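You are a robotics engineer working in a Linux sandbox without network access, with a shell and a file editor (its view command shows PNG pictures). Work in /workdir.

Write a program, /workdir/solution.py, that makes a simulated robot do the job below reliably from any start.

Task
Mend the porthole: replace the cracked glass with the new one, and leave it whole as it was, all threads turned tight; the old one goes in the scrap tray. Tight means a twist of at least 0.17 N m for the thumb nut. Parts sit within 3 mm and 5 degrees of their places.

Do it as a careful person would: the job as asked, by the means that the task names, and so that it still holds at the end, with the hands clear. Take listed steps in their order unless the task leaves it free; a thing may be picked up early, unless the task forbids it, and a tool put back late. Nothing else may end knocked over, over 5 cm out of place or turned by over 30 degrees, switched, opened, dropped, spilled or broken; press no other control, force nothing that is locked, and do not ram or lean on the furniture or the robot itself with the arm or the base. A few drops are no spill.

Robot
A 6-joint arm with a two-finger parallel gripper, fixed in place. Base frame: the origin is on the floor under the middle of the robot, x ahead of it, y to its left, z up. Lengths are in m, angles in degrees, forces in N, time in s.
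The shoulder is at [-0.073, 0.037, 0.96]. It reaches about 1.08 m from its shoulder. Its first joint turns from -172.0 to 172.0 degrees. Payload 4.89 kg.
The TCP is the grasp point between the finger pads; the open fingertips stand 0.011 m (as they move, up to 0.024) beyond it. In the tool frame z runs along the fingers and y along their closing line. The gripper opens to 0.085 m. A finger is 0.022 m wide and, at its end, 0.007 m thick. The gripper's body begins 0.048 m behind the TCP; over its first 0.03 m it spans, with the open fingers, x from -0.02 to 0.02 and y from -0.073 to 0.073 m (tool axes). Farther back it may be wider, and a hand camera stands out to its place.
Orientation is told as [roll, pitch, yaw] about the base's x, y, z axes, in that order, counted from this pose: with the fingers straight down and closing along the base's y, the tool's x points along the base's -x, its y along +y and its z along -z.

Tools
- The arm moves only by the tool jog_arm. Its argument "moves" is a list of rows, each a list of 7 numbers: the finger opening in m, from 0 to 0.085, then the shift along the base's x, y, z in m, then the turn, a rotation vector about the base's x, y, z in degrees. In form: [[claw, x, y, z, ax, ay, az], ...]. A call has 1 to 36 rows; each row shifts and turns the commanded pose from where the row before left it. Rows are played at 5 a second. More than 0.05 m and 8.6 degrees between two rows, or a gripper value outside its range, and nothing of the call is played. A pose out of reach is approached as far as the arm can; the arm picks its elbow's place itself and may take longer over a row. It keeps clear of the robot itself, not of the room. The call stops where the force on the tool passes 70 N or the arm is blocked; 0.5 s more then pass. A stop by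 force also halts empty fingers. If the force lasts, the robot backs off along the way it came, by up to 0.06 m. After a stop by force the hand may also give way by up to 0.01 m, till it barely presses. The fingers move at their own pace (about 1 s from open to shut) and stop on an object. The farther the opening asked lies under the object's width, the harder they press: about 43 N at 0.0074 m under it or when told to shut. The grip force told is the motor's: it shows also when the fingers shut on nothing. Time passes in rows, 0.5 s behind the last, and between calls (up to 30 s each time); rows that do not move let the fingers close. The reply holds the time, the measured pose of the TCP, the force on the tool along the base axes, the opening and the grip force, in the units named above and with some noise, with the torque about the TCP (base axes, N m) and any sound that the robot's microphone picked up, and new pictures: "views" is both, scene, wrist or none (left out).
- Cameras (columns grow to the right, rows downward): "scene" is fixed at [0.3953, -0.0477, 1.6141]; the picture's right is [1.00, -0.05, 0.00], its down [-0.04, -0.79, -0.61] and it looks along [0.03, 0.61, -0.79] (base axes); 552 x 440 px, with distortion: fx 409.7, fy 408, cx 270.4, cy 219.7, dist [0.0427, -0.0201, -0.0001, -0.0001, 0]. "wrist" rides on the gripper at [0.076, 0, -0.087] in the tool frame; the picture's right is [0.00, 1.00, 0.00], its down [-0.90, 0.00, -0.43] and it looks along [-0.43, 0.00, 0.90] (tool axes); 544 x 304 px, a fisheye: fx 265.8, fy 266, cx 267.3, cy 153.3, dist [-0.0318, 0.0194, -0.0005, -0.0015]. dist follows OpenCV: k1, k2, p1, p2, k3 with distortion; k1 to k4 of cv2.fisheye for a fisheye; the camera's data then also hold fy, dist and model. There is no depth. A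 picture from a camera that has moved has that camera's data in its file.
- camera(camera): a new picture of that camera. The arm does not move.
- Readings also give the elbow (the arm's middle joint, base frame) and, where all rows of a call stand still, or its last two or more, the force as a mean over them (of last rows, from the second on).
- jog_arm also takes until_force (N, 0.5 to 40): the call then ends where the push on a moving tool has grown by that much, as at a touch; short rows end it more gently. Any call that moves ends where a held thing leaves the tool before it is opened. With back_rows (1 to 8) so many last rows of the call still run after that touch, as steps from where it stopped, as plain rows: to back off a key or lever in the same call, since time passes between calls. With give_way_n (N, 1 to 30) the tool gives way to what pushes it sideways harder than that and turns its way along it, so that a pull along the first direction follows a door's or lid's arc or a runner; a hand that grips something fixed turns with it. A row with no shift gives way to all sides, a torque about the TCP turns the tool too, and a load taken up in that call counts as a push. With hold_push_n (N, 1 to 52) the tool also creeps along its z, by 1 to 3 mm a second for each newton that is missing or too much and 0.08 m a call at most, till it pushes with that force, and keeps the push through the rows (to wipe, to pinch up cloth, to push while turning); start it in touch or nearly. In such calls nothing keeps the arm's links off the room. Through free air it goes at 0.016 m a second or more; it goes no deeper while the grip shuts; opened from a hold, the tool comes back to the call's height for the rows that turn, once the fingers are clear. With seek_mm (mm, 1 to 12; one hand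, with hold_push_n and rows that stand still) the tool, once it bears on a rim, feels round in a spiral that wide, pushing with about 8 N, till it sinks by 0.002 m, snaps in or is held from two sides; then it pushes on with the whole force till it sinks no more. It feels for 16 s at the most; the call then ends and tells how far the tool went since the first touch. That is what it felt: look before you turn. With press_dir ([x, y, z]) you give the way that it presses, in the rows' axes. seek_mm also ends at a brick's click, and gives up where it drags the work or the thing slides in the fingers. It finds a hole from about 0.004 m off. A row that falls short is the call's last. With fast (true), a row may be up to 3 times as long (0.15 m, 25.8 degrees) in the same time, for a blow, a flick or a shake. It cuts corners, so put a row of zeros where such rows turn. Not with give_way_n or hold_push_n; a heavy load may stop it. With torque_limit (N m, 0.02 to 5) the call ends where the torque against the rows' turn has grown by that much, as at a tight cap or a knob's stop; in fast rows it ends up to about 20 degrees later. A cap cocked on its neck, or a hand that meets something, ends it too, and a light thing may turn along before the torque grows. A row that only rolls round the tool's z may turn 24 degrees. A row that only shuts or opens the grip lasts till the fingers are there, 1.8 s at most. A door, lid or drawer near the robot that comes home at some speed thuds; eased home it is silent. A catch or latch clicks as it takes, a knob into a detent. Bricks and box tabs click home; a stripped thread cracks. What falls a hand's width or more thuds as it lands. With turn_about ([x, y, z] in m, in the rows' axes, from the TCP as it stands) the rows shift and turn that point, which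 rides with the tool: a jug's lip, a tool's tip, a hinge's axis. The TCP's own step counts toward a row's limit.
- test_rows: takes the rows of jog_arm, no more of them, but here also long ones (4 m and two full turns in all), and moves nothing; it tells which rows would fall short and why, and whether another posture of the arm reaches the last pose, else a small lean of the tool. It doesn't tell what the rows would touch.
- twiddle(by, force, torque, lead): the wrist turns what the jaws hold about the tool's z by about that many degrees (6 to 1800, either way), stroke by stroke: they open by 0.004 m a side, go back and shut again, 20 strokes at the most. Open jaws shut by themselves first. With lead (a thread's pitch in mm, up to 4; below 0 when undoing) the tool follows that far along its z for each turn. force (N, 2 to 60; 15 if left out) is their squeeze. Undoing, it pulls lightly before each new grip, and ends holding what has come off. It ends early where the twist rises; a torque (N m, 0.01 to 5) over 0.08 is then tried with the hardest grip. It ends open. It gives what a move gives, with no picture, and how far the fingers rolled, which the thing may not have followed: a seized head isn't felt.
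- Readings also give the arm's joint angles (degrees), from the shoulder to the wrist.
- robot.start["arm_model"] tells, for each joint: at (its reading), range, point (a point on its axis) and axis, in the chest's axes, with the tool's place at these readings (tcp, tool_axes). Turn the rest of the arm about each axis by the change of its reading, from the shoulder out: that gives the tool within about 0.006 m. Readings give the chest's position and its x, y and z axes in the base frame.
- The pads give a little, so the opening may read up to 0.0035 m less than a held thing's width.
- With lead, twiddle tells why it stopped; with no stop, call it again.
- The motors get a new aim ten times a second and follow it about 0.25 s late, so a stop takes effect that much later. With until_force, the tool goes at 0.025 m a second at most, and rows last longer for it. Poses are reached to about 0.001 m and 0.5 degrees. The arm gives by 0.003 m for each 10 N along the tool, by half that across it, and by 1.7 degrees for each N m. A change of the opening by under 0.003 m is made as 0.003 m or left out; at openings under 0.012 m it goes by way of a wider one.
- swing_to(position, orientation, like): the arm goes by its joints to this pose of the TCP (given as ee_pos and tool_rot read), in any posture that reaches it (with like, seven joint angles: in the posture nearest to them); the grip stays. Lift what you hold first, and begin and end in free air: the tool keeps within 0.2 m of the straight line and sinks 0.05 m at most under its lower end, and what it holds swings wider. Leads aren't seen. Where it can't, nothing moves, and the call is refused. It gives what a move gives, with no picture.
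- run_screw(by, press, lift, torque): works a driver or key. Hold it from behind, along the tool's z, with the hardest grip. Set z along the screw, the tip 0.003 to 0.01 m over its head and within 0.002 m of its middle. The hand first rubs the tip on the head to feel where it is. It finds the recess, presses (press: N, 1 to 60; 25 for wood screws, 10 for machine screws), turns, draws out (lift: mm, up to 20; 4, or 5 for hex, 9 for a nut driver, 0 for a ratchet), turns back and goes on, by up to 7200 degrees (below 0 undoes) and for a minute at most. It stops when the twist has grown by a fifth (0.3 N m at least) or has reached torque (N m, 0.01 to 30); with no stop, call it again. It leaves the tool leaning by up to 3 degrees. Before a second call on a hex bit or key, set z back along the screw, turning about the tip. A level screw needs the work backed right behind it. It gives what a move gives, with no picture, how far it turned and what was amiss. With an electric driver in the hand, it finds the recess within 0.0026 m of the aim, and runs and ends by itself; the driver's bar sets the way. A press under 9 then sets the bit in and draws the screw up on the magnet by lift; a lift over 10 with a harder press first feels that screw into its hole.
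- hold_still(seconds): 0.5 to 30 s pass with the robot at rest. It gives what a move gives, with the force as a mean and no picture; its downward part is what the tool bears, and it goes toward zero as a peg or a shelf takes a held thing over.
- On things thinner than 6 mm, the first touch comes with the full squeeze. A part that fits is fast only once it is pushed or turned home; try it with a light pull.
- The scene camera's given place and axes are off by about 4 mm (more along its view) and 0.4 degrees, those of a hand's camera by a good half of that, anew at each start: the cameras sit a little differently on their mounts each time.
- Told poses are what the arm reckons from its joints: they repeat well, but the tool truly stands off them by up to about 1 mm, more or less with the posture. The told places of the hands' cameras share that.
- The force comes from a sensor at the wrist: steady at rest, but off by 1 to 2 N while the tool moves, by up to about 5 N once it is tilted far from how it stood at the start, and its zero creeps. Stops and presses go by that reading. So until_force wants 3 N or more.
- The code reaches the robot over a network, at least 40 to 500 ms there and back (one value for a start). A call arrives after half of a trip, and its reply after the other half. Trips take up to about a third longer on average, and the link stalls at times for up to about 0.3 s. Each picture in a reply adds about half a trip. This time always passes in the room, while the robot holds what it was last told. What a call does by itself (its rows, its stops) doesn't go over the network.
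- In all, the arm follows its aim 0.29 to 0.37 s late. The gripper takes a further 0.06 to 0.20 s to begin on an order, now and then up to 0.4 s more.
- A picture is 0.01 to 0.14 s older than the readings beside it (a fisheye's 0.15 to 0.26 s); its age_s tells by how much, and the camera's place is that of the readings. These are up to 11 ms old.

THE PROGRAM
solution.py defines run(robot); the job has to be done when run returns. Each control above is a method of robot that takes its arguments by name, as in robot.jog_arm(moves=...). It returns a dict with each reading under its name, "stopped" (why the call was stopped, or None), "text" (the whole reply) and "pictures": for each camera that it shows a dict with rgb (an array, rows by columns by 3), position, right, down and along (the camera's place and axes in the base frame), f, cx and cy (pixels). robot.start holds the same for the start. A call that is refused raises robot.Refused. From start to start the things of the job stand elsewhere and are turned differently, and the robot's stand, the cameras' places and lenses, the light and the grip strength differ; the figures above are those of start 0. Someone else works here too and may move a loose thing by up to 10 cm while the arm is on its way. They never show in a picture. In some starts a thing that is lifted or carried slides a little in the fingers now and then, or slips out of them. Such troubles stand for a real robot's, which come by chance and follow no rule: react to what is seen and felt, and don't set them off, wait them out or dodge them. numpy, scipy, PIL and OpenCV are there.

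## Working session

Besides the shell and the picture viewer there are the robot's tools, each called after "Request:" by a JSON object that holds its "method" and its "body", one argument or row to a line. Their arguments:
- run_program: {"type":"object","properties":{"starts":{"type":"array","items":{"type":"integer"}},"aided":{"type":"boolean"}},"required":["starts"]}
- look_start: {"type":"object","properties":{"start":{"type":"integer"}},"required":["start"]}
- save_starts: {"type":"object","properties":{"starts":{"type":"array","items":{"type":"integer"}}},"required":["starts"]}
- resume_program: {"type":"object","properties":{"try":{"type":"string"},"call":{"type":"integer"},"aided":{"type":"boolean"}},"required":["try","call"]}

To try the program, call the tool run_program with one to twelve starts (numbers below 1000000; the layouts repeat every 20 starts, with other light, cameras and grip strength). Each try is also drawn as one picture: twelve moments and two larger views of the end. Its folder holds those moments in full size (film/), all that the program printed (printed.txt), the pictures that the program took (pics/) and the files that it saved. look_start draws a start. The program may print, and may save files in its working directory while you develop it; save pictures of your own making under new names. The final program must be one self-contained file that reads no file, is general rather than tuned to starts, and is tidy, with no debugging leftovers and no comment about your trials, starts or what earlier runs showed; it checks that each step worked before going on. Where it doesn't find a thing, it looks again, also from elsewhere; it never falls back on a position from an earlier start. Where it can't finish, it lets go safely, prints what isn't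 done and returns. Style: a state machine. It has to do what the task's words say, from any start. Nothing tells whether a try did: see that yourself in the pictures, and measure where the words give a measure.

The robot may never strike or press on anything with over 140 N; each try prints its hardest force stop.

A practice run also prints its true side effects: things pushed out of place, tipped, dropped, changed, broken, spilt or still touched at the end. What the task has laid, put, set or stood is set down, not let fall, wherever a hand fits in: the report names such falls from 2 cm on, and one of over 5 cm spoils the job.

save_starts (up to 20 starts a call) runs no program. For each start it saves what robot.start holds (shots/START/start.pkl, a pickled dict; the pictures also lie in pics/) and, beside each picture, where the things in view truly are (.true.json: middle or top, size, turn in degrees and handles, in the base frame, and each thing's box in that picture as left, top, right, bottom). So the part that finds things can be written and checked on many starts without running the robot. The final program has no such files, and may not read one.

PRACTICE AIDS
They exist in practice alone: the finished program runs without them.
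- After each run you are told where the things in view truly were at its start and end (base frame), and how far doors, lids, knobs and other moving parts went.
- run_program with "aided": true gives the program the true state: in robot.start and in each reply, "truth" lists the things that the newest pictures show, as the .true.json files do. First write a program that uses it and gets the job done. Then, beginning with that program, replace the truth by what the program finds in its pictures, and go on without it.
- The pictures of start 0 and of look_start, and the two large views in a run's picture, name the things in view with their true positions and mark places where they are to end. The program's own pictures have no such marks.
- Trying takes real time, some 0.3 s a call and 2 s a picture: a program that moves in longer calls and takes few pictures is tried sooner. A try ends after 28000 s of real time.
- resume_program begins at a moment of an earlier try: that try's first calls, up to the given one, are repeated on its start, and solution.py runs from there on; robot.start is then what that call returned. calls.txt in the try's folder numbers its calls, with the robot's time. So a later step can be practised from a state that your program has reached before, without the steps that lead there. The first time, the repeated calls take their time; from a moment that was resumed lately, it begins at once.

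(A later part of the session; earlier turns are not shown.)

```bash
cd /workdir && ls && wc -l src/*.py hooks.py x_*.py && ls runs | tail -30
```

```text
base.py
build.sh
cols.py
dev.py
dump.py
e1.py
e2.py
e3.py
e4.py
e5.py
e6.py
e7.py
e8.py
ed.py
hooks.py
inhand.py
pics
probe.py
prog.py
runs
shots
show.py
solution.py
src
src_v15
start0
t1.py
t2.py
t3.py
t4.py
t5.py
t6.py
t7.py
t8.py
t9.py
v
x_a.py
x_drop.py
x_exp.py
x_exp2.py
x_find.py
x_lib.py
x_nutloop.py
   413 src/a_vision.py
   222 src/b_things.py
   158 src/c_arm.py
   323 src/d_find.py
   262 src/e_hand.py
   349 src/f_job.py
    98 hooks.py
    81 x_a.py
    26 x_drop.py
    27 x_exp.py
    72 x_exp2.py
     1 x_find.py
    15 x_lib.py
    45 x_nutloop.py
  2092 total
012_start200
012_start202
013_start223
014_start223
015_start168
015_start181
015_start222
015_start223
015_start224
015_start230
015_start234
015_start239
016_start222
017_start152
017_start181
017_start200
017_start222
017_start9
018_start240
018_start241
018_start244
018_start245
018_start246
018_start247
018_start248
018_start249
018_start254
018_start255
018_start256
018_start257
```

```bash
cd /workdir && cat src/f_job.py
```

```text
# ---------------------------------------------------------------------------------------------
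# Turning the nuts
# ---------------------------------------------------------------------------------------------
THREAD = 6.0        # turns that a nut makes from its seat to the end of the stud's thread
PITCH = 0.001
SHORT = 0.36        # turns short of their seats from which the nuts are tightened by rounds
TIGHT = 0.17        # twist that the task asks for, in N m
FIRM = 0.30         # twist up to which the nuts are turned
LOOSE_GRIP = 0.033  # opening at which the fingers swing round a nut without touching it


class Spanner:
    """Turns nuts on their studs in strokes of the wrist, and counts the turns."""

    def __init__(self, arm, bench):
        self.arm, self.bench = arm, bench
        self.turns_out = {nut: 0.0 for nut in bench.nuts}
        self.idle = 0.0     # what the wrist reads as twist while the fingers touch nothing

    def hand_at(self, nut):
        """The hand's pose for turning a nut, at the present yaw."""
        place = apply(self.bench.frame.where @ nut.seat, nut.grip) + self.turns_out[nut] * PITCH * UP
        return pose(place, yaw_of(self.arm.aim))

    def go_to(self, nut, wrist):
        """Brings the open fingers round a nut, with the wrist at that angle."""
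        arm = self.arm
        arm.opening = LOOSE_GRIP
        arm.move(*self.bench.travel(raised(self.hand_at(nut), 0.024)))
        arm.roll_wrist(wrist)
        if arm.feel(self.hand_at(nut), 6, 0.003):
            raise Mishap("the fingers met something on their way to the %s" % nut.name)
        self.idle += (arm.reading["wrist_torque"][2] - self.idle) / 2

    def swing_back(self, wrist):
        self.arm.opening = LOOSE_GRIP
        self.arm.play(self.arm.still() + self.arm.roll_rows(self.arm.wrist - wrist))

    def stroke(self, nut, angle, step=ROLL_STEP, **guards):
        """Grips a nut and turns it by an angle (below 0 tightens). Tells whether torque ended that."""
        arm, wrist = self.arm, self.arm.wrist
        rows = []
        if arm.opening != nut.squeeze:
            rows = arm.rows([self.hand_at(nut)], 0.004)
            arm.opening = nut.squeeze
            rows += arm.still()
        stopped = arm.play(rows + arm.roll_rows(angle, step, PITCH * angle / 360), **guards)
        if abs(arm.width - nut.width) > 0.003:
            nut.fitted = False
            raise Mishap("the %s is not on its stud" % nut.name)
        self.turns_out[nut] = float(np.clip(self.turns_out[nut] + (wrist - arm.wrist) / 360, 0, THREAD))
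        return stopped

    def comes_off(self):
        """Tries the gripped nut with a light pull."""
        return not self.arm.feel(raised(self.arm.aim, 0.004), 5)

    def let_go(self):
        self.arm.set_fingers(LOOSE_GRIP)
        self.arm.move(raised(self.arm.aim, 0.024))

    def undo(self, nut):
        """Turns a nut till it comes off; it is then in the fingers."""
        self.go_to(nut, WRIST_LIMIT)
        for _ in range(12):
            self.stroke(nut, self.arm.wrist + WRIST_LIMIT)
            if self.turns_out[nut] > THREAD - 0.8 and self.comes_off():
                self.turns_out[nut] = THREAD
                return
            self.swing_back(WRIST_LIMIT)
        raise Mishap("the %s does not come off" % nut.name)

    def catches(self, nut):
        """Gives a nut on the end of its stud the first strokes. Tells whether it then holds."""
        self.stroke(nut, self.arm.wrist - WRIST_LIMIT, torque_limit=0.2)
        return not self.comes_off()

    def run_down(self, nut):
        """Turns a nut down to a little short of its seat."""
        for _ in range(12):
            if self.is_down(nut):
                return
            self.swing_back(-WRIST_LIMIT)
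            angle = min(2 * WRIST_LIMIT, 360 * (self.turns_out[nut] - SHORT))
            self.stroke(nut, -angle, torque_limit=0.3)
        raise Mishap("the %s is stuck on its thread" % nut.name)

    def is_down(self, nut):
        return self.turns_out[nut] < SHORT + 0.03

    def strain(self, nut, angle, limit):
        """Turns a nut by an angle in small steps, or till it resists with the limit. Tells the
        greatest twist that was felt."""
        way, most = np.sign(angle), 0.0
        for _ in range(int(abs(angle) / 5)):
            self.stroke(nut, 5 * way)
            most = max(most, -way * (self.arm.reading["wrist_torque"][2] - self.idle))
            if most > limit:
                break
        return most

    def tighten(self, nut, angle):
        """Turns a nut on by up to that angle. Tells whether it is then firm."""
        self.go_to(nut, 0)
        twist = self.strain(nut, -angle, FIRM)
        self.let_go()
        return twist > FIRM - 0.04

    def loosen(self, nut, angle):
        self.go_to(nut, 0)
        self.stroke(nut, angle)
        self.let_go()

    def holds(self, nut):
        """Tries whether it takes the asked twist to start a nut back, and then makes it firm."""
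        self.go_to(nut, 0)
        back = self.strain(nut, 20, TIGHT + 0.02)
        forth = self.strain(nut, -60, FIRM)
        self.let_go()
        return back > TIGHT and forth > FIRM - 0.04


# ---------------------------------------------------------------------------------------------
# The job, as a state machine. Each state looks, does one step, checks it and names the next
# state. After a mishap the hand is freed, and the same state starts again from what it then sees.
# ---------------------------------------------------------------------------------------------
TIME_LIMIT = 5000
STEP_LIMIT = 200
STEPS = ("find porthole", "find new glass", "find tray", "remove nuts", "remove guard",
         "remove bezel", "remove gasket", "scrap old glass", "fit new glass", "fit gasket",
         "fit bezel", "fit guard", "fit nuts", "tighten nuts", "test nuts")


def title(state):
    return state.__name__.replace("_", " ")


class Job:
    def __init__(self, robot):
        self.arm = Arm(robot)
        self.bench = Bench(self.arm)
        self.handler = Handler(self.arm, self.bench)
        self.spanner = Spanner(self.arm, self.bench)
        self.mishaps = (Mishap, robot.Refused)
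        self.to_remove = list(self.bench.nuts)
        self.pending = None     # the last state that was entered, other than recover

    def run(self, state):
        for _ in range(STEP_LIMIT):
            if state != self.recover:
                self.pending = state
            if state is None or self.arm.reading["time"] > TIME_LIMIT:
                break
            try:
                state = state()
            except self.mishaps as mishap:
                print("%s: %s" % (title(state), mishap))
                if isinstance(mishap, Dropped):
                    self.handler.part_with()
                state = self.recover
        self.finish()

    def finish(self):
        if self.pending is None:
            print("Done: the porthole has its new glass and is tight; the old glass is in the tray.")
        else:
            print("Not done: " + ", ".join(STEPS[STEPS.index(title(self.pending)):]))
        try:
            self.free_hand()
            self.arm.move(raised(self.arm.aim, max(0.0, TABLE + 0.2 - self.arm.aim[2, 3])))
        except self.mishaps as mishap:
            print("The hand is not clear: %s" % mishap)

    def free_hand(self):
        """Ends with the fingers empty and drawn back; a part in them is set down first."""
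        handler = self.handler
        if handler.held is not None:
            try:
                handler.lift()
                handler.park()
                return
            except Dropped:
                handler.part_with()
            except Mishap:
                if handler.held is not None:
                    self.arm.feel(raised(self.arm.aim, -0.1), 4)
        handler.release()

    def put_aside(self, part):
        """One step towards having a part lie flat beside the frame. Tells whether it does."""
        self.bench.look_at(part)
        if self.bench.lies_aside(part):
            return True
        if isinstance(part, Nut) and part.fitted:
            self.spanner.undo(part)
            self.handler.held, self.handler.grip, part.fitted = part, pose(-np.array(part.grip)), False
            self.handler.lift()
        else:
            self.handler.take(part)
        self.handler.park()
        return False

    def fit(self, part, tolerance):
        """Takes a part that has just been looked at, and sets it on its seat."""
        self.handler.take(part)
        if self.handler.insert(part.seat, tolerance, yaw_of(self.bench.frame.where)) < -0.003:
            raise Mishap("the %s finds nothing to rest on" % part.name)
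        self.handler.release()
        self.bench.confirm_seat(part)

    # -- States ----------------------------------------------------------------------------------
    def recover(self):
        self.free_hand()
        if self.bench.surveys:
            self.bench.check(self.bench.frame)
        return self.pending

    def find_porthole(self):
        self.bench.discover()
        self.bench.calibrate()
        return self.find_new_glass

    def find_new_glass(self):
        self.bench.locate(self.bench.new_glass)
        return self.find_tray

    def find_tray(self):
        if self.bench.tray.where is None:
            self.bench.survey()
        if self.bench.tray.where is None:
            raise Mishap("the scrap tray is not to be found")
        return self.remove_nuts

    def remove_nuts(self):
        if self.put_aside(self.to_remove[0]):
            self.to_remove.pop(0)
        return self.remove_nuts if self.to_remove else self.remove_guard

    def remove_guard(self):
        if self.bench.guard.fitted:
            self.bench.survey()
        return self.remove_bezel if self.put_aside(self.bench.guard) else self.remove_guard

    def remove_bezel(self):
        if not self.put_aside(self.bench.bezel):
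            return self.remove_bezel
        self.bench.gasket.fitted = False
        if not self.bench.gasket_clings():
            return self.remove_gasket
        self.bench.gasket.where = None
        return self.scrap_old_glass

    def remove_gasket(self):
        return self.scrap_old_glass if self.put_aside(self.bench.gasket) else self.remove_gasket

    def scrap_old_glass(self):
        bench, handler = self.bench, self.handler
        glass, tray = bench.old_glass, bench.tray
        bench.check(tray)
        bench.look_at(glass)
        inside = np.linalg.inv(tray.where) @ glass.where
        if np.all(np.abs(inside[:3, 3]) < (0.04, 0.045, 0.012)):
            glass.holder, glass.seat, glass.fitted = tray, inside, True
            return self.fit_new_glass
        handler.take(glass)
        middle = tray.where[:3, 3] + tray.floor * UP
        options = [(50 * inward + abs(pitch) / 8,
                    handler.resting(middle - polar(inward, yaw), yaw, pitch))
                   for yaw in yaw_of(tray.where) + np.arange(0, 360, 90)
                   for inward in (0, 0.012, 0.022) for pitch in (0, -8, -15)]
        handler.set_down(handler.choose(options, glass))
        return self.scrap_old_glass

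    def fit_new_glass(self):
        self.bench.look_at(self.bench.new_glass)
        self.fit(self.bench.new_glass, 0.0022)
        return self.fit_bezel if self.bench.gasket.where is None else self.fit_gasket

    def fit_gasket(self):
        self.bench.look_at(self.bench.gasket)
        self.fit(self.bench.gasket, 0.0025)
        return self.fit_bezel

    def fit_bezel(self):
        bench = self.bench
        if not self.put_aside(bench.bezel):
            return self.fit_bezel
        if not bench.gasket.fitted and not bench.gasket_clings():
            return self.fit_gasket
        self.fit(bench.bezel, 0.003)
        bench.gasket.fitted = True
        return self.fit_guard

    def fit_guard(self):
        self.bench.look_at(self.bench.guard)
        self.fit(self.bench.guard, 0.003)
        return self.fit_nuts

    def fit_nuts(self):
        arm, bench, handler, spanner = self.arm, self.bench, self.handler, self.spanner
        nut = next((nut for nut in bench.nuts if not (nut.fitted and spanner.is_down(nut))), None)
        if nut is None:
            return self.tighten_nuts
        bench.look_at(nut)
        if nut.fitted:
            spanner.go_to(nut, -WRIST_LIMIT)
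        elif tilt_of(nut.where) > 1:
            handler.take(nut)
            handler.park()
            return self.fit_nuts
        else:
            handler.take(nut)
            start = raised(nut.seat, THREAD * PITCH)
            handler.insert(start, 0.0018, arm.heading(apply(bench.frame.where, start[:3, 3])) + 155)
            spanner.turns_out[nut] = THREAD
        if spanner.turns_out[nut] > THREAD - 0.5 and not spanner.catches(nut):
            handler.held, handler.grip, nut.fitted = nut, pose(-np.array(nut.grip)), False
            raise Mishap("the thread of the %s did not catch" % nut.name)
        handler.held, nut.fitted = None, True
        spanner.run_down(nut)
        spanner.let_go()
        bench.check(bench.frame)
        return self.fit_nuts

    def tighten_nuts(self):
        """Goes round and round the nuts, so that the parts under them are not drawn askew."""
        for _ in range(15):
            if all([self.spanner.tighten(nut, 35) for nut in self.bench.nuts]):
                break
            self.bench.check(self.bench.frame)
        return self.test_nuts

    def test_nuts(self):
        """A nut that is only wedged gets room when the others are eased."""
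        sound = [nut for nut in self.bench.nuts if self.spanner.holds(nut)]
        if len(sound) == len(self.bench.nuts):
            return None
        self.bench.check(self.bench.frame)
        for nut in sound or self.bench.nuts:
            self.spanner.loosen(nut, 70)
        print("test nuts: %d of the nuts are tight" % len(sound))
        return self.tighten_nuts


def run(robot):
    job = Job(robot)
    job.run(job.find_porthole)
```

```bash
cd /workdir && cat src/e_hand.py
```

```text
# ---------------------------------------------------------------------------------------------
# Handling the parts
# ---------------------------------------------------------------------------------------------
GAP = 0.007             # how far a carried part keeps above what is under it
DRAG = 0.025            # how far a part is drawn when the fingers have no room round it
NUT_LEAN = (-25, 65)    # how far the hand can be pitched near the table, for its camera and body


def lean_of(grip):
    """By how much a part is pitched in the hand."""
    return np.degrees(np.arctan2(grip[0, 2], grip[2, 2]))


def righting_pitch(grip):
    """The hand's pitch that stands the held part upright, or else on its rim, and the tilt left."""
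    for rest in (0, 90, -90):
        wanted = wrap(rest - lean_of(grip))
        pitch = np.clip(wanted, *NUT_LEAN)
        if abs(wanted - pitch) <= 12:
            return pitch, abs(rest)
    return 0.0, 180


class Handler:
    """Takes, carries and sets down one part at a time."""

    def __init__(self, arm, bench):
        self.arm, self.bench = arm, bench
        self.held = None
        self.grip = None        # pose of the held part in the hand

    def surroundings(self, part):
        bench = self.bench
        return bench.relief(part, *([bench.gasket] if part is bench.bezel else []))

    def choose(self, options, part, margin=0.004, openings=None):
        """Of (cost, hand pose) pairs, the pose that is cheapest, clear of things and in reach.
        Failed attempts at the part bring in an element of chance."""
        relief = self.surroundings(part)
        points = np.vstack([hand_points(gap) for gap in openings or (part.opening, part.width)])
        ranked = []
        for cost, hand in options:
            twist = abs(wrap(yaw_of(hand) - self.arm.heading(hand[:3, 3])))
            filled = apply(hand, points)
            clearance = min(relief.clearance(filled),
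                            self.bench.headroom(filled[points[:, 2] > 0.045]).min())
            if twist < (WRIST_LIMIT if tilt_of(hand) < 25 else 125) and clearance > -0.001:
                cost += (twist / 150) ** 2 + 400 * max(0.0, margin - clearance)
                ranked.append((cost + part.attempts * RANDOM.random(), hand))
        for _, hand in sorted(ranked, key=lambda entry: entry[0])[:12]:
            if self.arm.reaches(raised(hand, 0.06), hand):
                return hand
        raise Cramped("the hand finds no room for the %s" % part.name)

    def grasps(self, part):
        """The ways to take a loose part, with their costs."""
        if isinstance(part, Nut) and tilt_of(part.where) > 1:
            return self.tumbled_grasps(part)
        spins = range(0, 360, 120 if part.folds else 15)
        hands = [part.where @ pose(yaw=spin) @ pose(part.grip, flip)
                 for spin in spins for flip in ((0, 180) if part.folds else (0,))]
        facing = yaw_of(part.where if part.folds else self.bench.frame.where)
        return [(abs(wrap(yaw_of(hand) - facing)) / 200, hand) for hand in hands]

    @staticmethod
    def tumbled_grasps(nut):
        """The ways to take a nut across its rim. Those are cheapest from which it can be set down
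        nearest to upright; the others only serve to bring it into the open."""
        options = []
        for spin in range(0, 360, 15):
            closing = (nut.where @ pose(yaw=spin))[:3, 1]
            if abs(closing[2]) > 0.55:
                continue
            level = pose(apply(nut.where, nut.waist * UP), bearing(closing) - 90, 0,
                         np.degrees(np.arcsin(closing[2])))
            for pitch in (-15, 0, 15, 30, 45, 60):
                for depth in (0.019, 0.0215, 0.024):
                    hand = level @ pose(pitch=pitch) @ pose(depth * UP)
                    grip = np.linalg.inv(hand) @ nut.where
                    back, rest = righting_pitch(grip)
                    left = abs(wrap(lean_of(grip) + back)) - rest
                    options.append((rest / 20 + (tilt_of(hand) + abs(back)) / 100
                                    + abs(left) / 20 + 60 * depth, hand))
        return options

    def take(self, part):
        """Closes the fingers on a part that has just been looked at, and lifts it."""
        arm = self.arm
        try:
            if part.attempts % 3 == 2 and not part.fitted:
                raise Cramped("the %s cannot be taken where it lies" % part.name)
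            hand = part.where @ pose(part.grip) if part.fitted else self.choose(
                self.grasps(part), part, 0.002 if isinstance(part, Nut) else 0.004)
        except Cramped:
            self.drag(part)
            raise
        finally:
            part.attempts += 1
        arm.opening, part.fitted = part.opening, False
        arm.move(*self.bench.travel(hand @ pose(0.028 * UP)))
        if arm.feel(hand, 6, 0.003) and np.linalg.norm((hand - arm.hand)[:3, 3]) > 0.002:
            raise Mishap("the fingers met something on their way to the %s" % part.name)
        grip = np.linalg.inv(arm.hand) @ part.where
        grip[1, 3] -= apply(grip, part.waist * UP)[1]
        arm.set_fingers(part.squeeze)
        if not -0.0045 < arm.width - part.width < 0.002:
            raise Mishap("the fingers did not close on the %s" % part.name)
        self.held, self.grip = part, grip
        self.lift()
        part.attempts = 0

    def drag(self, part):
        """Draws a part towards the open, with the shut fingertips pressing lightly on its top."""
        arm, relief = self.arm, self.surroundings(part)
        corners = apply(part.where, part.corners)
        top = corners[corners[:, 2] > corners[:, 2].max() - 0.002].mean(0)

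        def crowding(way):
            ahead = corners + np.linspace(0.2, 1, 5)[:, None, None] * polar(DRAG, way)
            heights = relief.height(ahead)
            return np.maximum(heights - ahead[..., 2], 0).mean() + 0.1 * heights.mean()

        way = min(RANDOM.uniform(0, 360, 12), key=crowding)
        options = [(100 * shift, pose(top + polar(shift, way, finger_reach(0)), yaw))
                   for shift in (0, 0.004, 0.008) for yaw in range(0, 360, 20)]
        hand = self.choose(options, part, 0.002, (0.0,))
        arm.opening = 0.0
        arm.move(*self.bench.travel(raised(hand, 0.012)))
        if arm.feel(raised(hand, -0.006), 4, 0.001):
            arm.feel(pose(polar(DRAG, way)) @ arm.aim, 7, 0.003)
        arm.move(raised(arm.aim, 0.02))

    def clear_height(self, hand, relief):
        """The height of the hand, at that place and turn, at which it and its part are clear."""
        part, where = self.held, hand @ self.grip
        corners = apply(where, part.corners) - part.belly * UP
        points = apply(hand, hand_points(part.width + 0.01))
        ground = relief.highest(apply(where, part.waist * UP), part.radius + 0.008)
        rise = max(ground - corners[:, 2].min(), -relief.clearance(points),
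                   -self.bench.headroom(np.vstack([corners, points])).min())
        return hand[2, 3] + rise + GAP

    def lift(self):
        """Raises the held part clear of what it rested on, or off the studs."""
        arm, part = self.arm, self.held
        rise = self.clear_height(arm.aim, self.surroundings(part)) - arm.aim[2, 3]
        if arm.feel(raised(arm.aim, max(rise, GAP)), 9, 0.003):
            self.release()
            raise Mishap("the %s does not come free" % part.name)

    def carry(self, goal):
        """Carries the held part low over the things on the table, till it is just above the goal."""
        arm, relief = self.arm, self.surroundings(self.held)
        turn, lean = arm.turn_to(goal), abs(tilt_of(goal) - tilt_of(arm.aim))
        count = int(max(apart(arm.aim, goal) / 0.012, (abs(turn) + lean) / 7)) + 1
        path = [arm.aim, *between(arm.aim, goal, turn, count)]
        heights = np.pad([self.clear_height(hand, relief) for hand in path], 1, "edge")
        heights = np.max([heights[:-2], heights[1:-1], heights[2:]], axis=0)
        path = [raised(hand, height - hand[2, 3]) for hand, height in zip(path, heights)]
        if arm.play(arm.rows(path, 0.016), until_force=7 + lean / 20):
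            raise Mishap("the %s met something on its way" % self.held.name)
        arm.trim_aim()
        self.check_held()

    def check_held(self):
        if self.arm.width < self.held.width - 0.0045:
            raise Dropped("the %s is no longer between the fingers" % self.held.name)

    def lower(self, goal, beyond):
        """Lowers the held part till it bears on something. Tells how far above the goal that is."""
        self.arm.feel(raised(goal, -beyond), 4, 0.0015)
        self.check_held()
        return self.arm.hand[2, 3] - goal[2, 3]

    def part_with(self):
        """Notes that the held part is out of the hand, somewhere near where it was held."""
        if self.held is not None:
            self.held.where = self.arm.hand @ self.grip
        self.held = None

    def release(self):
        """Opens the fingers a little and draws them straight back."""
        arm = self.arm
        opening = min(WIDE, arm.width + 0.012) if self.held is None else self.held.opening
        self.part_with()
        arm.set_fingers(opening)
        arm.move(arm.aim @ pose(0.035 * UP), step=0.015)

    def resting(self, place, yaw, pitch):
        """The hand's pose at which the held part rests on the level of a place."""
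        hand = pose(yaw=yaw, pitch=pitch)
        where = hand @ self.grip
        hand[:2, 3] = place[:2] - apply(where, self.held.waist * UP)[:2]
        hand[2, 3] = place[2] - apply(where, self.held.corners)[:, 2].min()
        return hand

    def set_down(self, goal):
        self.carry(goal)
        self.lower(goal, 0.006)
        self.release()

    def park(self):
        """Sets the held part down on the bare table, upright if one turn of the hand can do that."""
        arm, part = self.arm, self.held
        part.where = arm.hand @ self.grip
        pitch, rest = righting_pitch(self.grip)
        spots = self.bench.free_spots(part, max(part.radius + 0.018, 0.034))
        spots = spots[:120:8] if abs(pitch) < 30 else spots[::1 + len(spots) // 40]
        relief, points = self.surroundings(part), hand_points(part.opening)
        options = []
        for spot in spots:
            for turn in range(-180, 180, 20):
                yaw = yaw_of(arm.aim) + turn
                hand, opposite = (self.resting(spot, yaw + half, pitch) for half in (0, 180))
                twist = abs(wrap(yaw - arm.heading(spot)))
                if rest and (abs(twist - 90) > 25 or relief.clearance(apply(opposite, points)) < 0):
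                    continue
                options.append((8 * apart(hand, arm.aim) + abs(turn) / 250, hand))
        self.set_down(self.choose(options, part, 0.001))

    def sight_grip(self, view):
        """Measures how the part sits in the fingers, in which it may have slid."""
        part, own = self.held, [view.in_hand()]
        near = refine(part.marks, self.grip, own, GRIPPED / 4)
        freedom = GRIPPED * ((1, 1, 0.05, 1, 0.05, 1) if isinstance(part, Nut) else 1)
        far = search(part.marks, scattered(self.grip[None], 3000, 1.5 * freedom), own, freedom)[0]
        self.grip = (far if far[1] > near[1] + 0.18 else near)[0]

    def seat_hand(self, seat, yaw):
        """The hand's pose that brings the held part to a seat; at that yaw if the part is round."""
        if self.held.folds:
            return seat @ np.linalg.inv(self.grip)
        hand = pose(yaw=yaw, pitch=-lean_of(self.grip))
        hand[:3, 3] = seat[:3, 3] - (hand @ self.grip)[:3, 3]
        return hand

    def insert(self, seat, tolerance, yaw):
        """Brings the held part to a seat, given in the frame's axes, and lowers it home. Tells
        how far above the seat it came to rest."""
        arm, frame, part = self.arm, self.bench.frame, self.held
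        goal = self.seat_hand(frame.where @ seat, yaw)
        for _ in range(3):
            self.carry(goal)
            view, before = arm.look(), goal
            self.sight_grip(view)
            if not self.bench.follow(frame, [view], least=0.002):
                raise Mishap("the frame is not where it was")
            goal = self.seat_hand(frame.where @ seat, yaw)
            if np.abs(goal - before)[:3, 3].max() < 0.003:
                break
        above = arm.aim[2, 3] - goal[2, 3]
        for shift in [np.zeros(3)] + [polar(0.0013, angle) for angle in (0, 180, 60, 240, 120, 300)]:
            aim = pose(shift) @ goal
            arm.move(raised(aim, above), step=0.004)
            height = self.lower(aim, 0.005)
            if height < tolerance:
                return height
            above = height + 0.003
            arm.move(raised(arm.aim, 0.003), step=0.004)
        raise Mishap("the %s does not go home" % part.name)
```

```bash
cd /workdir && cat src/c_arm.py src/b_things.py
```

```text
# ---------------------------------------------------------------------------------------------
# The arm
# ---------------------------------------------------------------------------------------------
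WIDE = 0.085
WRIST_LIMIT = 166
ROLL_STEP = 23.8


class Mishap(Exception):
    """A step went wrong in a way that a new attempt may put right."""


class Dropped(Mishap):
    """The held part left the fingers."""


class Cramped(Mishap):
    """There is no room for the hand."""


def raised(matrix, height):
    return pose((0, 0, height)) @ matrix


def bearing(place):
    return np.degrees(np.arctan2(place[1], place[0]))


def between(start, end, turn, count):
    """Poses that lead in equal steps from start to end while turning so far about the upright."""
    leans = [Rotation.from_matrix((matrix @ pose(yaw=-yaw_of(matrix)))[:3, :3]).as_rotvec()
             for matrix in (start, end)]
    return [nudged(pose(start[:3, 3] + (end - start)[:3, 3] * part, yaw_of(start) + turn * part),
                   np.r_[0, 0, 0, leans[0] + (leans[1] - leans[0]) * part])
            for part in np.arange(1, count + 1) / count]


def hand_points(opening):
    """Points that fill the fingers, the gripper's body and its camera, in the hand's axes."""
    body = [box((-0.02, 0.02), (-0.073, 0.073), (0.048, 0.078)),
            box((-0.04, 0.04), (-0.06, 0.06), (0.078, 0.14)),
            box((-0.06, 0.06), (-0.06, 0.06), (0.14, 0.3)),
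            box((-0.1, -0.04), (-0.03, 0.03), (0.075, 0.11))]
    points = []
    for block in finger_blocks(opening) + body:
        shares = box(*[np.linspace(0, 1, count) for count in (6, 6, 6)])
        weights = np.abs(1 - shares[:, None] - box((0, 1), (0, 1), (0, 1))).prod(-1)
        points.append(weights @ block)
    return np.vstack(points)


class Arm:
    """Moves the hand, and keeps track of its aim, the pose that was last commanded."""

    def __init__(self, robot):
        self.robot = robot
        self.reading = robot.start
        self.opening = WIDE
        self.aim = self.hand
        self.mount = np.linalg.inv(self.hand) @ told_camera(self.reading["pictures"]["wrist"])

    @property
    def hand(self):
        return pose(self.reading["ee_pos"], *self.reading["tool_rot"][::-1])

    @property
    def wrist(self):
        return self.reading["joint angles"][6]

    @property
    def width(self):
        return self.reading["width"]

    def heading(self, place):
        """The yaw at which the wrist is in the middle of its range when the hand is at a place."""
        return self.reading["joint angles"][0] + wrap(bearing(place) - bearing(self.reading["ee_pos"]))

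    def turn_to(self, goal):
        """The turn about the upright that reaches a pose within the wrist's range."""
        now = self.reading["joint angles"][0] - self.wrist
        now += wrap(yaw_of(self.aim) - now)
        middle = self.heading(goal[:3, 3])
        return middle + wrap(yaw_of(goal) - middle) - now

    def rows(self, goals, step, swing=8.3):
        start, turned, path = self.aim, 0.0, [self.aim]
        for goal in goals:
            turn = self.turn_to(goal) - turned
            lean = np.degrees(np.linalg.norm(goal[:3, 2] - start[:3, 2]))
            count = max(np.linalg.norm((goal - start)[:3, 3]) / step, (abs(turn) + 1.2 * lean) / swing)
            path += between(start, goal, turn, max(1, int(np.ceil(count))))
            start, turned = goal, turned + turn
        path = np.array(path)
        shifts = np.diff(np.round(path[:, :3, 3], 4), axis=0)
        turns = Rotation.from_matrix(path[1:, :3, :3] @ path[:-1, :3, :3].transpose(0, 2, 1))
        return np.c_[np.full(len(shifts), self.opening), shifts, turns.as_rotvec(degrees=True)].tolist()

    def still(self, count=1):
        return [[self.opening, 0, 0, 0, 0, 0, 0]] * count

    def play(self, rows, views="none", **guards):
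        """Plays rows, and tells whether a guard on force or torque ended them early."""
        for first in range(0, len(rows), 36):
            last = first + 36 >= len(rows)
            self.reading = self.robot.jog_arm(moves=rows[first:first + 36],
                                              views=views if last else "none", **guards)
            stopped = self.reading["stopped"]
            short = "out of reach" in self.reading["text"]
            for row in rows[first:first + 36]:
                self.aim = nudged(self.aim, np.r_[row[1:4], np.radians(row[4:])])
            if stopped or short:
                self.aim = self.hand
            if stopped and "left the tool" in stopped:
                raise Dropped("the held part slipped out of the fingers")
            if short or (stopped and not guards):
                raise Mishap("a move fell short: " + (stopped or "out of reach"))
            if stopped:
                return True
        return False

    def trim_aim(self):
        """In free air, what lasts of the gap between aim and hand is an error of the aim."""
        turn = Rotation.from_matrix(self.hand[:3, :3] @ self.aim[:3, :3].T).as_rotvec()
        gap = np.r_[(self.hand - self.aim)[:3, 3], turn]
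        self.aim = nudged(self.aim, gap * (1 if np.linalg.norm(gap[:3]) > 0.0015 else 0.3))

    def move(self, *goals, step=0.04):
        self.play(self.rows(goals, step))
        self.trim_aim()

    def feel(self, goal, force, step=0.002):
        """Moves slowly, and tells whether something resisted with that force on the way."""
        return self.play(self.rows([goal], step), until_force=force)

    def reaches(self, *goals):
        rows = self.rows(goals, 0.3, 30)
        return "fall short" not in self.robot.test_rows(moves=rows)["text"]

    def set_fingers(self, opening):
        self.opening = opening
        self.play(self.still())

    def roll_rows(self, angle, step=ROLL_STEP, rise=0.0):
        count = max(1, int(np.ceil(abs(angle) / step)))
        rises = np.diff(np.round(np.linspace(0, rise, count + 1), 4))
        return [[self.opening, 0, 0, float(up), 0, 0, angle / count] for up in rises]

    def roll_wrist(self, angle):
        """Turns the upright hand on the spot till the wrist joint stands at that angle."""
        self.play(self.roll_rows(self.wrist - angle))

    def look(self, *goals):
        """The wrist camera's view after the hand has come to rest at the last of the goals."""
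        self.play((self.rows(goals, 0.04) if goals else []) + self.still(2), views="wrist")
        self.trim_aim()
        return View(self.reading["pictures"]["wrist"], self.hand, self.mount, self.width)


# ---------------------------------------------------------------------------------------------
# The things of the job. Each has its origin in the middle of its underside. Its marks are what
# the cameras look for; its blocks are convex lumps that the hand has to keep clear of.
# ---------------------------------------------------------------------------------------------
TABLE = 0.74
STUD_CIRCLE = 0.047
STUD_TOP = 0.069
LUG = (STUD_CIRCLE, 0, 0)


def drum(radius, low, high, centre=(0, 0, 0)):
    return np.array([polar(radius, angle, z) + centre
                     for z in (low, high) for angle in range(0, 360, 30)])


def around(times, *blocks):
    return [apply(pose(yaw=360 * i / times), block) for block in blocks for i in range(times)]


def hoop(inner, outer, height):
    return around(12, np.array([polar(radius, angle, z) for radius in (inner, outer)
                                for angle in (-16, 16) for z in (0, height)]))


def glass_rim(z, side):
    """The near half of the upper rim shines, and so does the far half of the lower one, which
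    refraction lifts to half height."""
    marks = ring(RIDGE, 0.0254, z, 40)
    marks[:, 6:9] = marks[:, 9:12] = side * 0.98 * marks[:, :3] * (1, 1, 0) / 0.0254 + 0.19 * UP
    return marks


class Thing:
    """Something on the table. It looks the same in as many turns about z as it has folds."""
    belly = 0.0     # depth of what may cling to its underside

    def __init__(self, name):
        self.name = name
        self.where = None


class Frame(Thing):
    folds = 1
    marks = np.vstack([ring(EDGE, 0.0706, 0.0288, 72), ring(BRASS, 0.063, 0.028, 18),
                       repeated(4, line(EDGE, (0.0845, -0.07, 0.0184), (0.0845, 0.07, 0.0184), 16),
                                ring(WOOD, 0.009, 0.02, 3, centre=(0.068, 0.068, 0)))])
    blocks = [box((-0.085, 0.085), (-0.085, 0.085), (0, 0.02)), drum(0.072, 0, 0.028),
              *hoop(0.027, 0.031, 0.032), *around(3, drum(0.003, 0, STUD_TOP, LUG))]
    assembled = np.vstack([marks, ring(EDGE, 0.0076, 0.076, 12),
                           repeated(3, ring(HOLE, 0.0033, 0.074, 10, centre=LUG))])


class Tray(Thing):
    folds = 2
    floor = 0.004
    marks = repeated(2, line(EDGE, (0.06, -0.05, 0.031), (0.06, 0.05, 0.031), 12),
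                     line(EDGE, (-0.045, 0.065, 0.031), (0.045, 0.065, 0.031), 12),
                     ring(RED, 0.047, 0.02, 8, span=(0, 180)))
    blocks = [box((-0.06, 0.06), (-0.065, 0.065), (0, floor)),
              *around(2, box((0.056, 0.06), (-0.065, 0.065), (0, 0.032)),
                      box((-0.06, 0.06), (0.061, 0.065), (0, 0.032)))]


class Board(Thing):
    folds = 4
    marks = repeated(4, line(EDGE, (0.115, -0.105, 0.009), (0.115, 0.105, 0.009), 12),
                     line(EDGE, (0.109, -0.1, 0.009), (0.109, 0.1, 0.009), 11),
                     line(GREY, (0.097, -0.1, 0.01), (0.097, 0.1, 0.01), 5))
    blocks = [box((-0.115, 0.115), (-0.115, 0.115), (0, 0.01))]


class Part(Thing):
    """A part of the porthole. It is taken across its width with the TCP at grip, and belongs at
    seat in the axes of its holder. While it is fitted there, it goes where the holder goes."""
    folds = 0       # a round part has none
    waist = 0.005   # height of its middle
    steepest = 50   # the most that it may lean when it lies loose
    sure = 0.6      # agreement at which a find needs no second opinion
    core = np.zeros((0, 3))     # points well inside it, where nothing else can be

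    def __init__(self, name, holder, seat, fitted=True):
        super().__init__(name)
        self.holder, self.seat, self.fitted = holder, seat, fitted
        self.corners = np.vstack(self.blocks)
        self.attempts = 0       # how often in a row it could not be taken


class Nut(Part):
    radius, width, opening, squeeze, grip = 0.0125, 0.0245, 0.036, 0.016, (0, 0, 0.031)
    waist, steepest = 0.0095, 180
    marks = np.vstack([ring(EDGE, 0.0121, 0.014, 24, wall=True), ring(HOLE, 0.0031, 0.014, 12),
                       ring(BRASS, 0.008, 0.014, 8), ring(BRASS, 0.0122, waist, 8, face=0),
                       ring(EDGE, 0.0121, 0.0055, 24, face=-1, wall=True),
                       ring(EDGE, 0.0068, 0, 12, face=-1), ring(HOLE, 0.003, 0, 12, face=-1),
                       ring(BRASS, 0.0095, 0.005, 8, face=-1)])
    blocks = [drum(0.0125, 0.005, 0.014), drum(0.007, 0, 0.005)]
    core = ring(BRASS, 0.0075, waist, 8)[:, :3]


class Guard(Part):
    radius, width, opening, squeeze, grip = 0.056, 0.0157, 0.030, 0.006, (0, 0, 0.037)
    folds = 3
    marks = np.vstack([ring(EDGE, 0.0077, 0.02, 12), ring(GREY, 0.004, 0.02, 4),
                       repeated(3, ring(EDGE, 0.0089, 0.004, 12, centre=LUG, span=(-155, 155)),
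                                ring(HOLE, 0.0033, 0.004, 6, centre=LUG),
                                ring(GREY, 0.006, 0.004, 5, centre=LUG),
                                line(GREY, (0.012, 0, 0.012), (0.036, 0, 0.004), 3))])
    blocks = [drum(0.008, 0.006, 0.02),
              *around(3, drum(0.009, 0, 0.004, LUG),
                      box((0.008, 0.024), (-0.002, 0.002), (0.008, 0.013)),
                      box((0.024, 0.04), (-0.002, 0.002), (0.003, 0.008)))]


class Bezel(Part):
    radius, width, opening, squeeze, grip = 0.056, 0.060, 0.072, 0.050, (0.002, 0, 0.021)
    folds = 3
    belly = 0.008
    marks = np.vstack([ring(EDGE, 0.0199, 0.009, 30), ring(BRASS, 0.025, 0.009, 12),
                       repeated(3, ring(EDGE, 0.0295, 0.009, 10, span=(16, 104)),
                                ring(EDGE, 0.0088, 0.009, 10, centre=LUG, span=(-130, 130)),
                                ring(HOLE, 0.0035, 0.009, 6, centre=LUG),
                                line(EDGE, (0.031, 0.0061, 0.009), (0.04, 0.0061, 0.009), 2),
                                line(EDGE, (0.031, -0.0061, 0.009), (0.04, -0.0061, 0.009), 2),
                                ring(BRASS, 0.006, 0.009, 3, centre=LUG))])
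    blocks = [*hoop(0.02, 0.03, 0.009),
              *around(3, drum(0.009, 0, 0.009, LUG), box((0.03, 0.04), (-0.006, 0.006), (0, 0.009)))]


class Gasket(Part):
    radius, width, opening, squeeze, grip = 0.029, 0.058, 0.070, 0.053, (0, 0, 0.0218)
    marks = np.vstack([ring(EDGE, 0.0288, 0.008, 36, wall=True), ring(EDGE, 0.021, 0.008, 30),
                       ring(RED, 0.025, 0.008, 16)])
    blocks = hoop(0.021, 0.029, 0.008)


class Glass(Part):
    radius, width, opening, squeeze, grip = 0.026, 0.0518, 0.066, 0.043, (0, 0, 0.029)
    sure = 0.7
    marks = np.vstack([glass_rim(0.0163, 1), glass_rim(0.0075, -1)])
    blocks = [drum(0.026, 0, 0.016)]


class Relief:
    """The heights of the table and of some things on it, on a grid of millimetres."""
    SIZE = 1600
    CORNER = np.array([-0.3, -0.5])

    def __init__(self, things):
        self.grid = np.full((self.SIZE, self.SIZE), TABLE, np.float32)
        self.blocks = [apply(thing.where, block) for thing in things if thing.where is not None
                       for block in thing.blocks]
        for block in sorted(self.blocks, key=lambda corners: corners[:, 2].max()):
            hull = cv2.convexHull(self.cells(block).astype(np.int32))
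            cv2.fillConvexPoly(self.grid, hull, float(block[:, 2].max()))

    def solid(self):
        """The space that the things fill, in layers of cubes of two millimetres."""
        solid = np.zeros((50, self.SIZE // 2, self.SIZE // 2), np.uint8)
        for block in self.blocks:
            hull = cv2.convexHull(self.cells(block).astype(np.int32) // 2)
            for layer in solid[self.layers(block).min():self.layers(block).max() + 1]:
                cv2.fillConvexPoly(layer, hull, 1)
        return solid

    @staticmethod
    def layers(points):
        return np.clip((points[..., 2] - TABLE) * 500 - 0.25, 0, 49).astype(int)

    def inside(self, points):
        cells = self.cells(points) // 2
        return self.solid[self.layers(points), cells[..., 1], cells[..., 0]] > 0

    def cells(self, points):
        return np.clip((points[..., :2] - self.CORNER) * 1000 + 0.5, 0, self.SIZE - 1).astype(int)

    def height(self, points):
        cells = self.cells(points)
        return self.grid[cells[..., 1], cells[..., 0]]

    def clearance(self, points):
        return (points[..., 2] - self.height(points)).min(-1)

    def highest(self, place, radius):
        """The greatest height within a radius of a place."""
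        column, row = self.cells(place)
        reach = int(1000 * radius)
        rows, columns = np.ogrid[-reach:reach + 1, -reach:reach + 1]
        patch = self.grid[row - reach:row + reach + 1, column - reach:column + reach + 1]
        return float(patch[np.hypot(rows, columns) <= reach].max())


def placed(points, poses):
    """Up to sixty of the points, at each of many poses."""
    points = points[::1 + len(points) // 60]
    return points @ poses[:, :3, :3].transpose(0, 2, 1) + poses[:, None, :3, 3]


def strewn(centre, radius, count, leans=0.0):
    """Random poses on the table within a radius of a centre, leaning by the given angles."""
    reach, angle = radius * np.sqrt(RANDOM.random(count)), RANDOM.uniform(0, 2 * np.pi, count)
    spins = RANDOM.uniform(0, 360, (2, count))
    poses = np.tile(pose((0, 0, TABLE)), (count, 1, 1))
    angles = np.c_[spins[0], np.broadcast_to(leans, count), spins[1]]
    poses[:, :3, :3] = Rotation.from_euler("zyz", angles, degrees=True).as_matrix()
    poses[:, :2, 3] = centre[:2] + np.c_[reach * np.cos(angle), reach * np.sin(angle)]
    return poses


def fallen(part, centre, radius, count, relief):
    """Random poses in which a part might have come to rest on the relief."""
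    if isinstance(part, Nut):
        leans = RANDOM.choice([0, 0, 180, 180, 42, 90, -1, -1], count)
        leans = np.where(leans < 0, np.degrees(np.arccos(RANDOM.uniform(-1, 1, count))), leans)
    else:
        leans = np.abs(RANDOM.normal(0, 18, count)) * (RANDOM.random(count) < 0.6)
    poses = strewn(centre, radius, count, leans)
    poses[:, 2, 3] -= relief.clearance(placed(part.corners, poses))
    poses[:, 2, 3] += part.belly * RANDOM.integers(2, size=count)
    return poses
```

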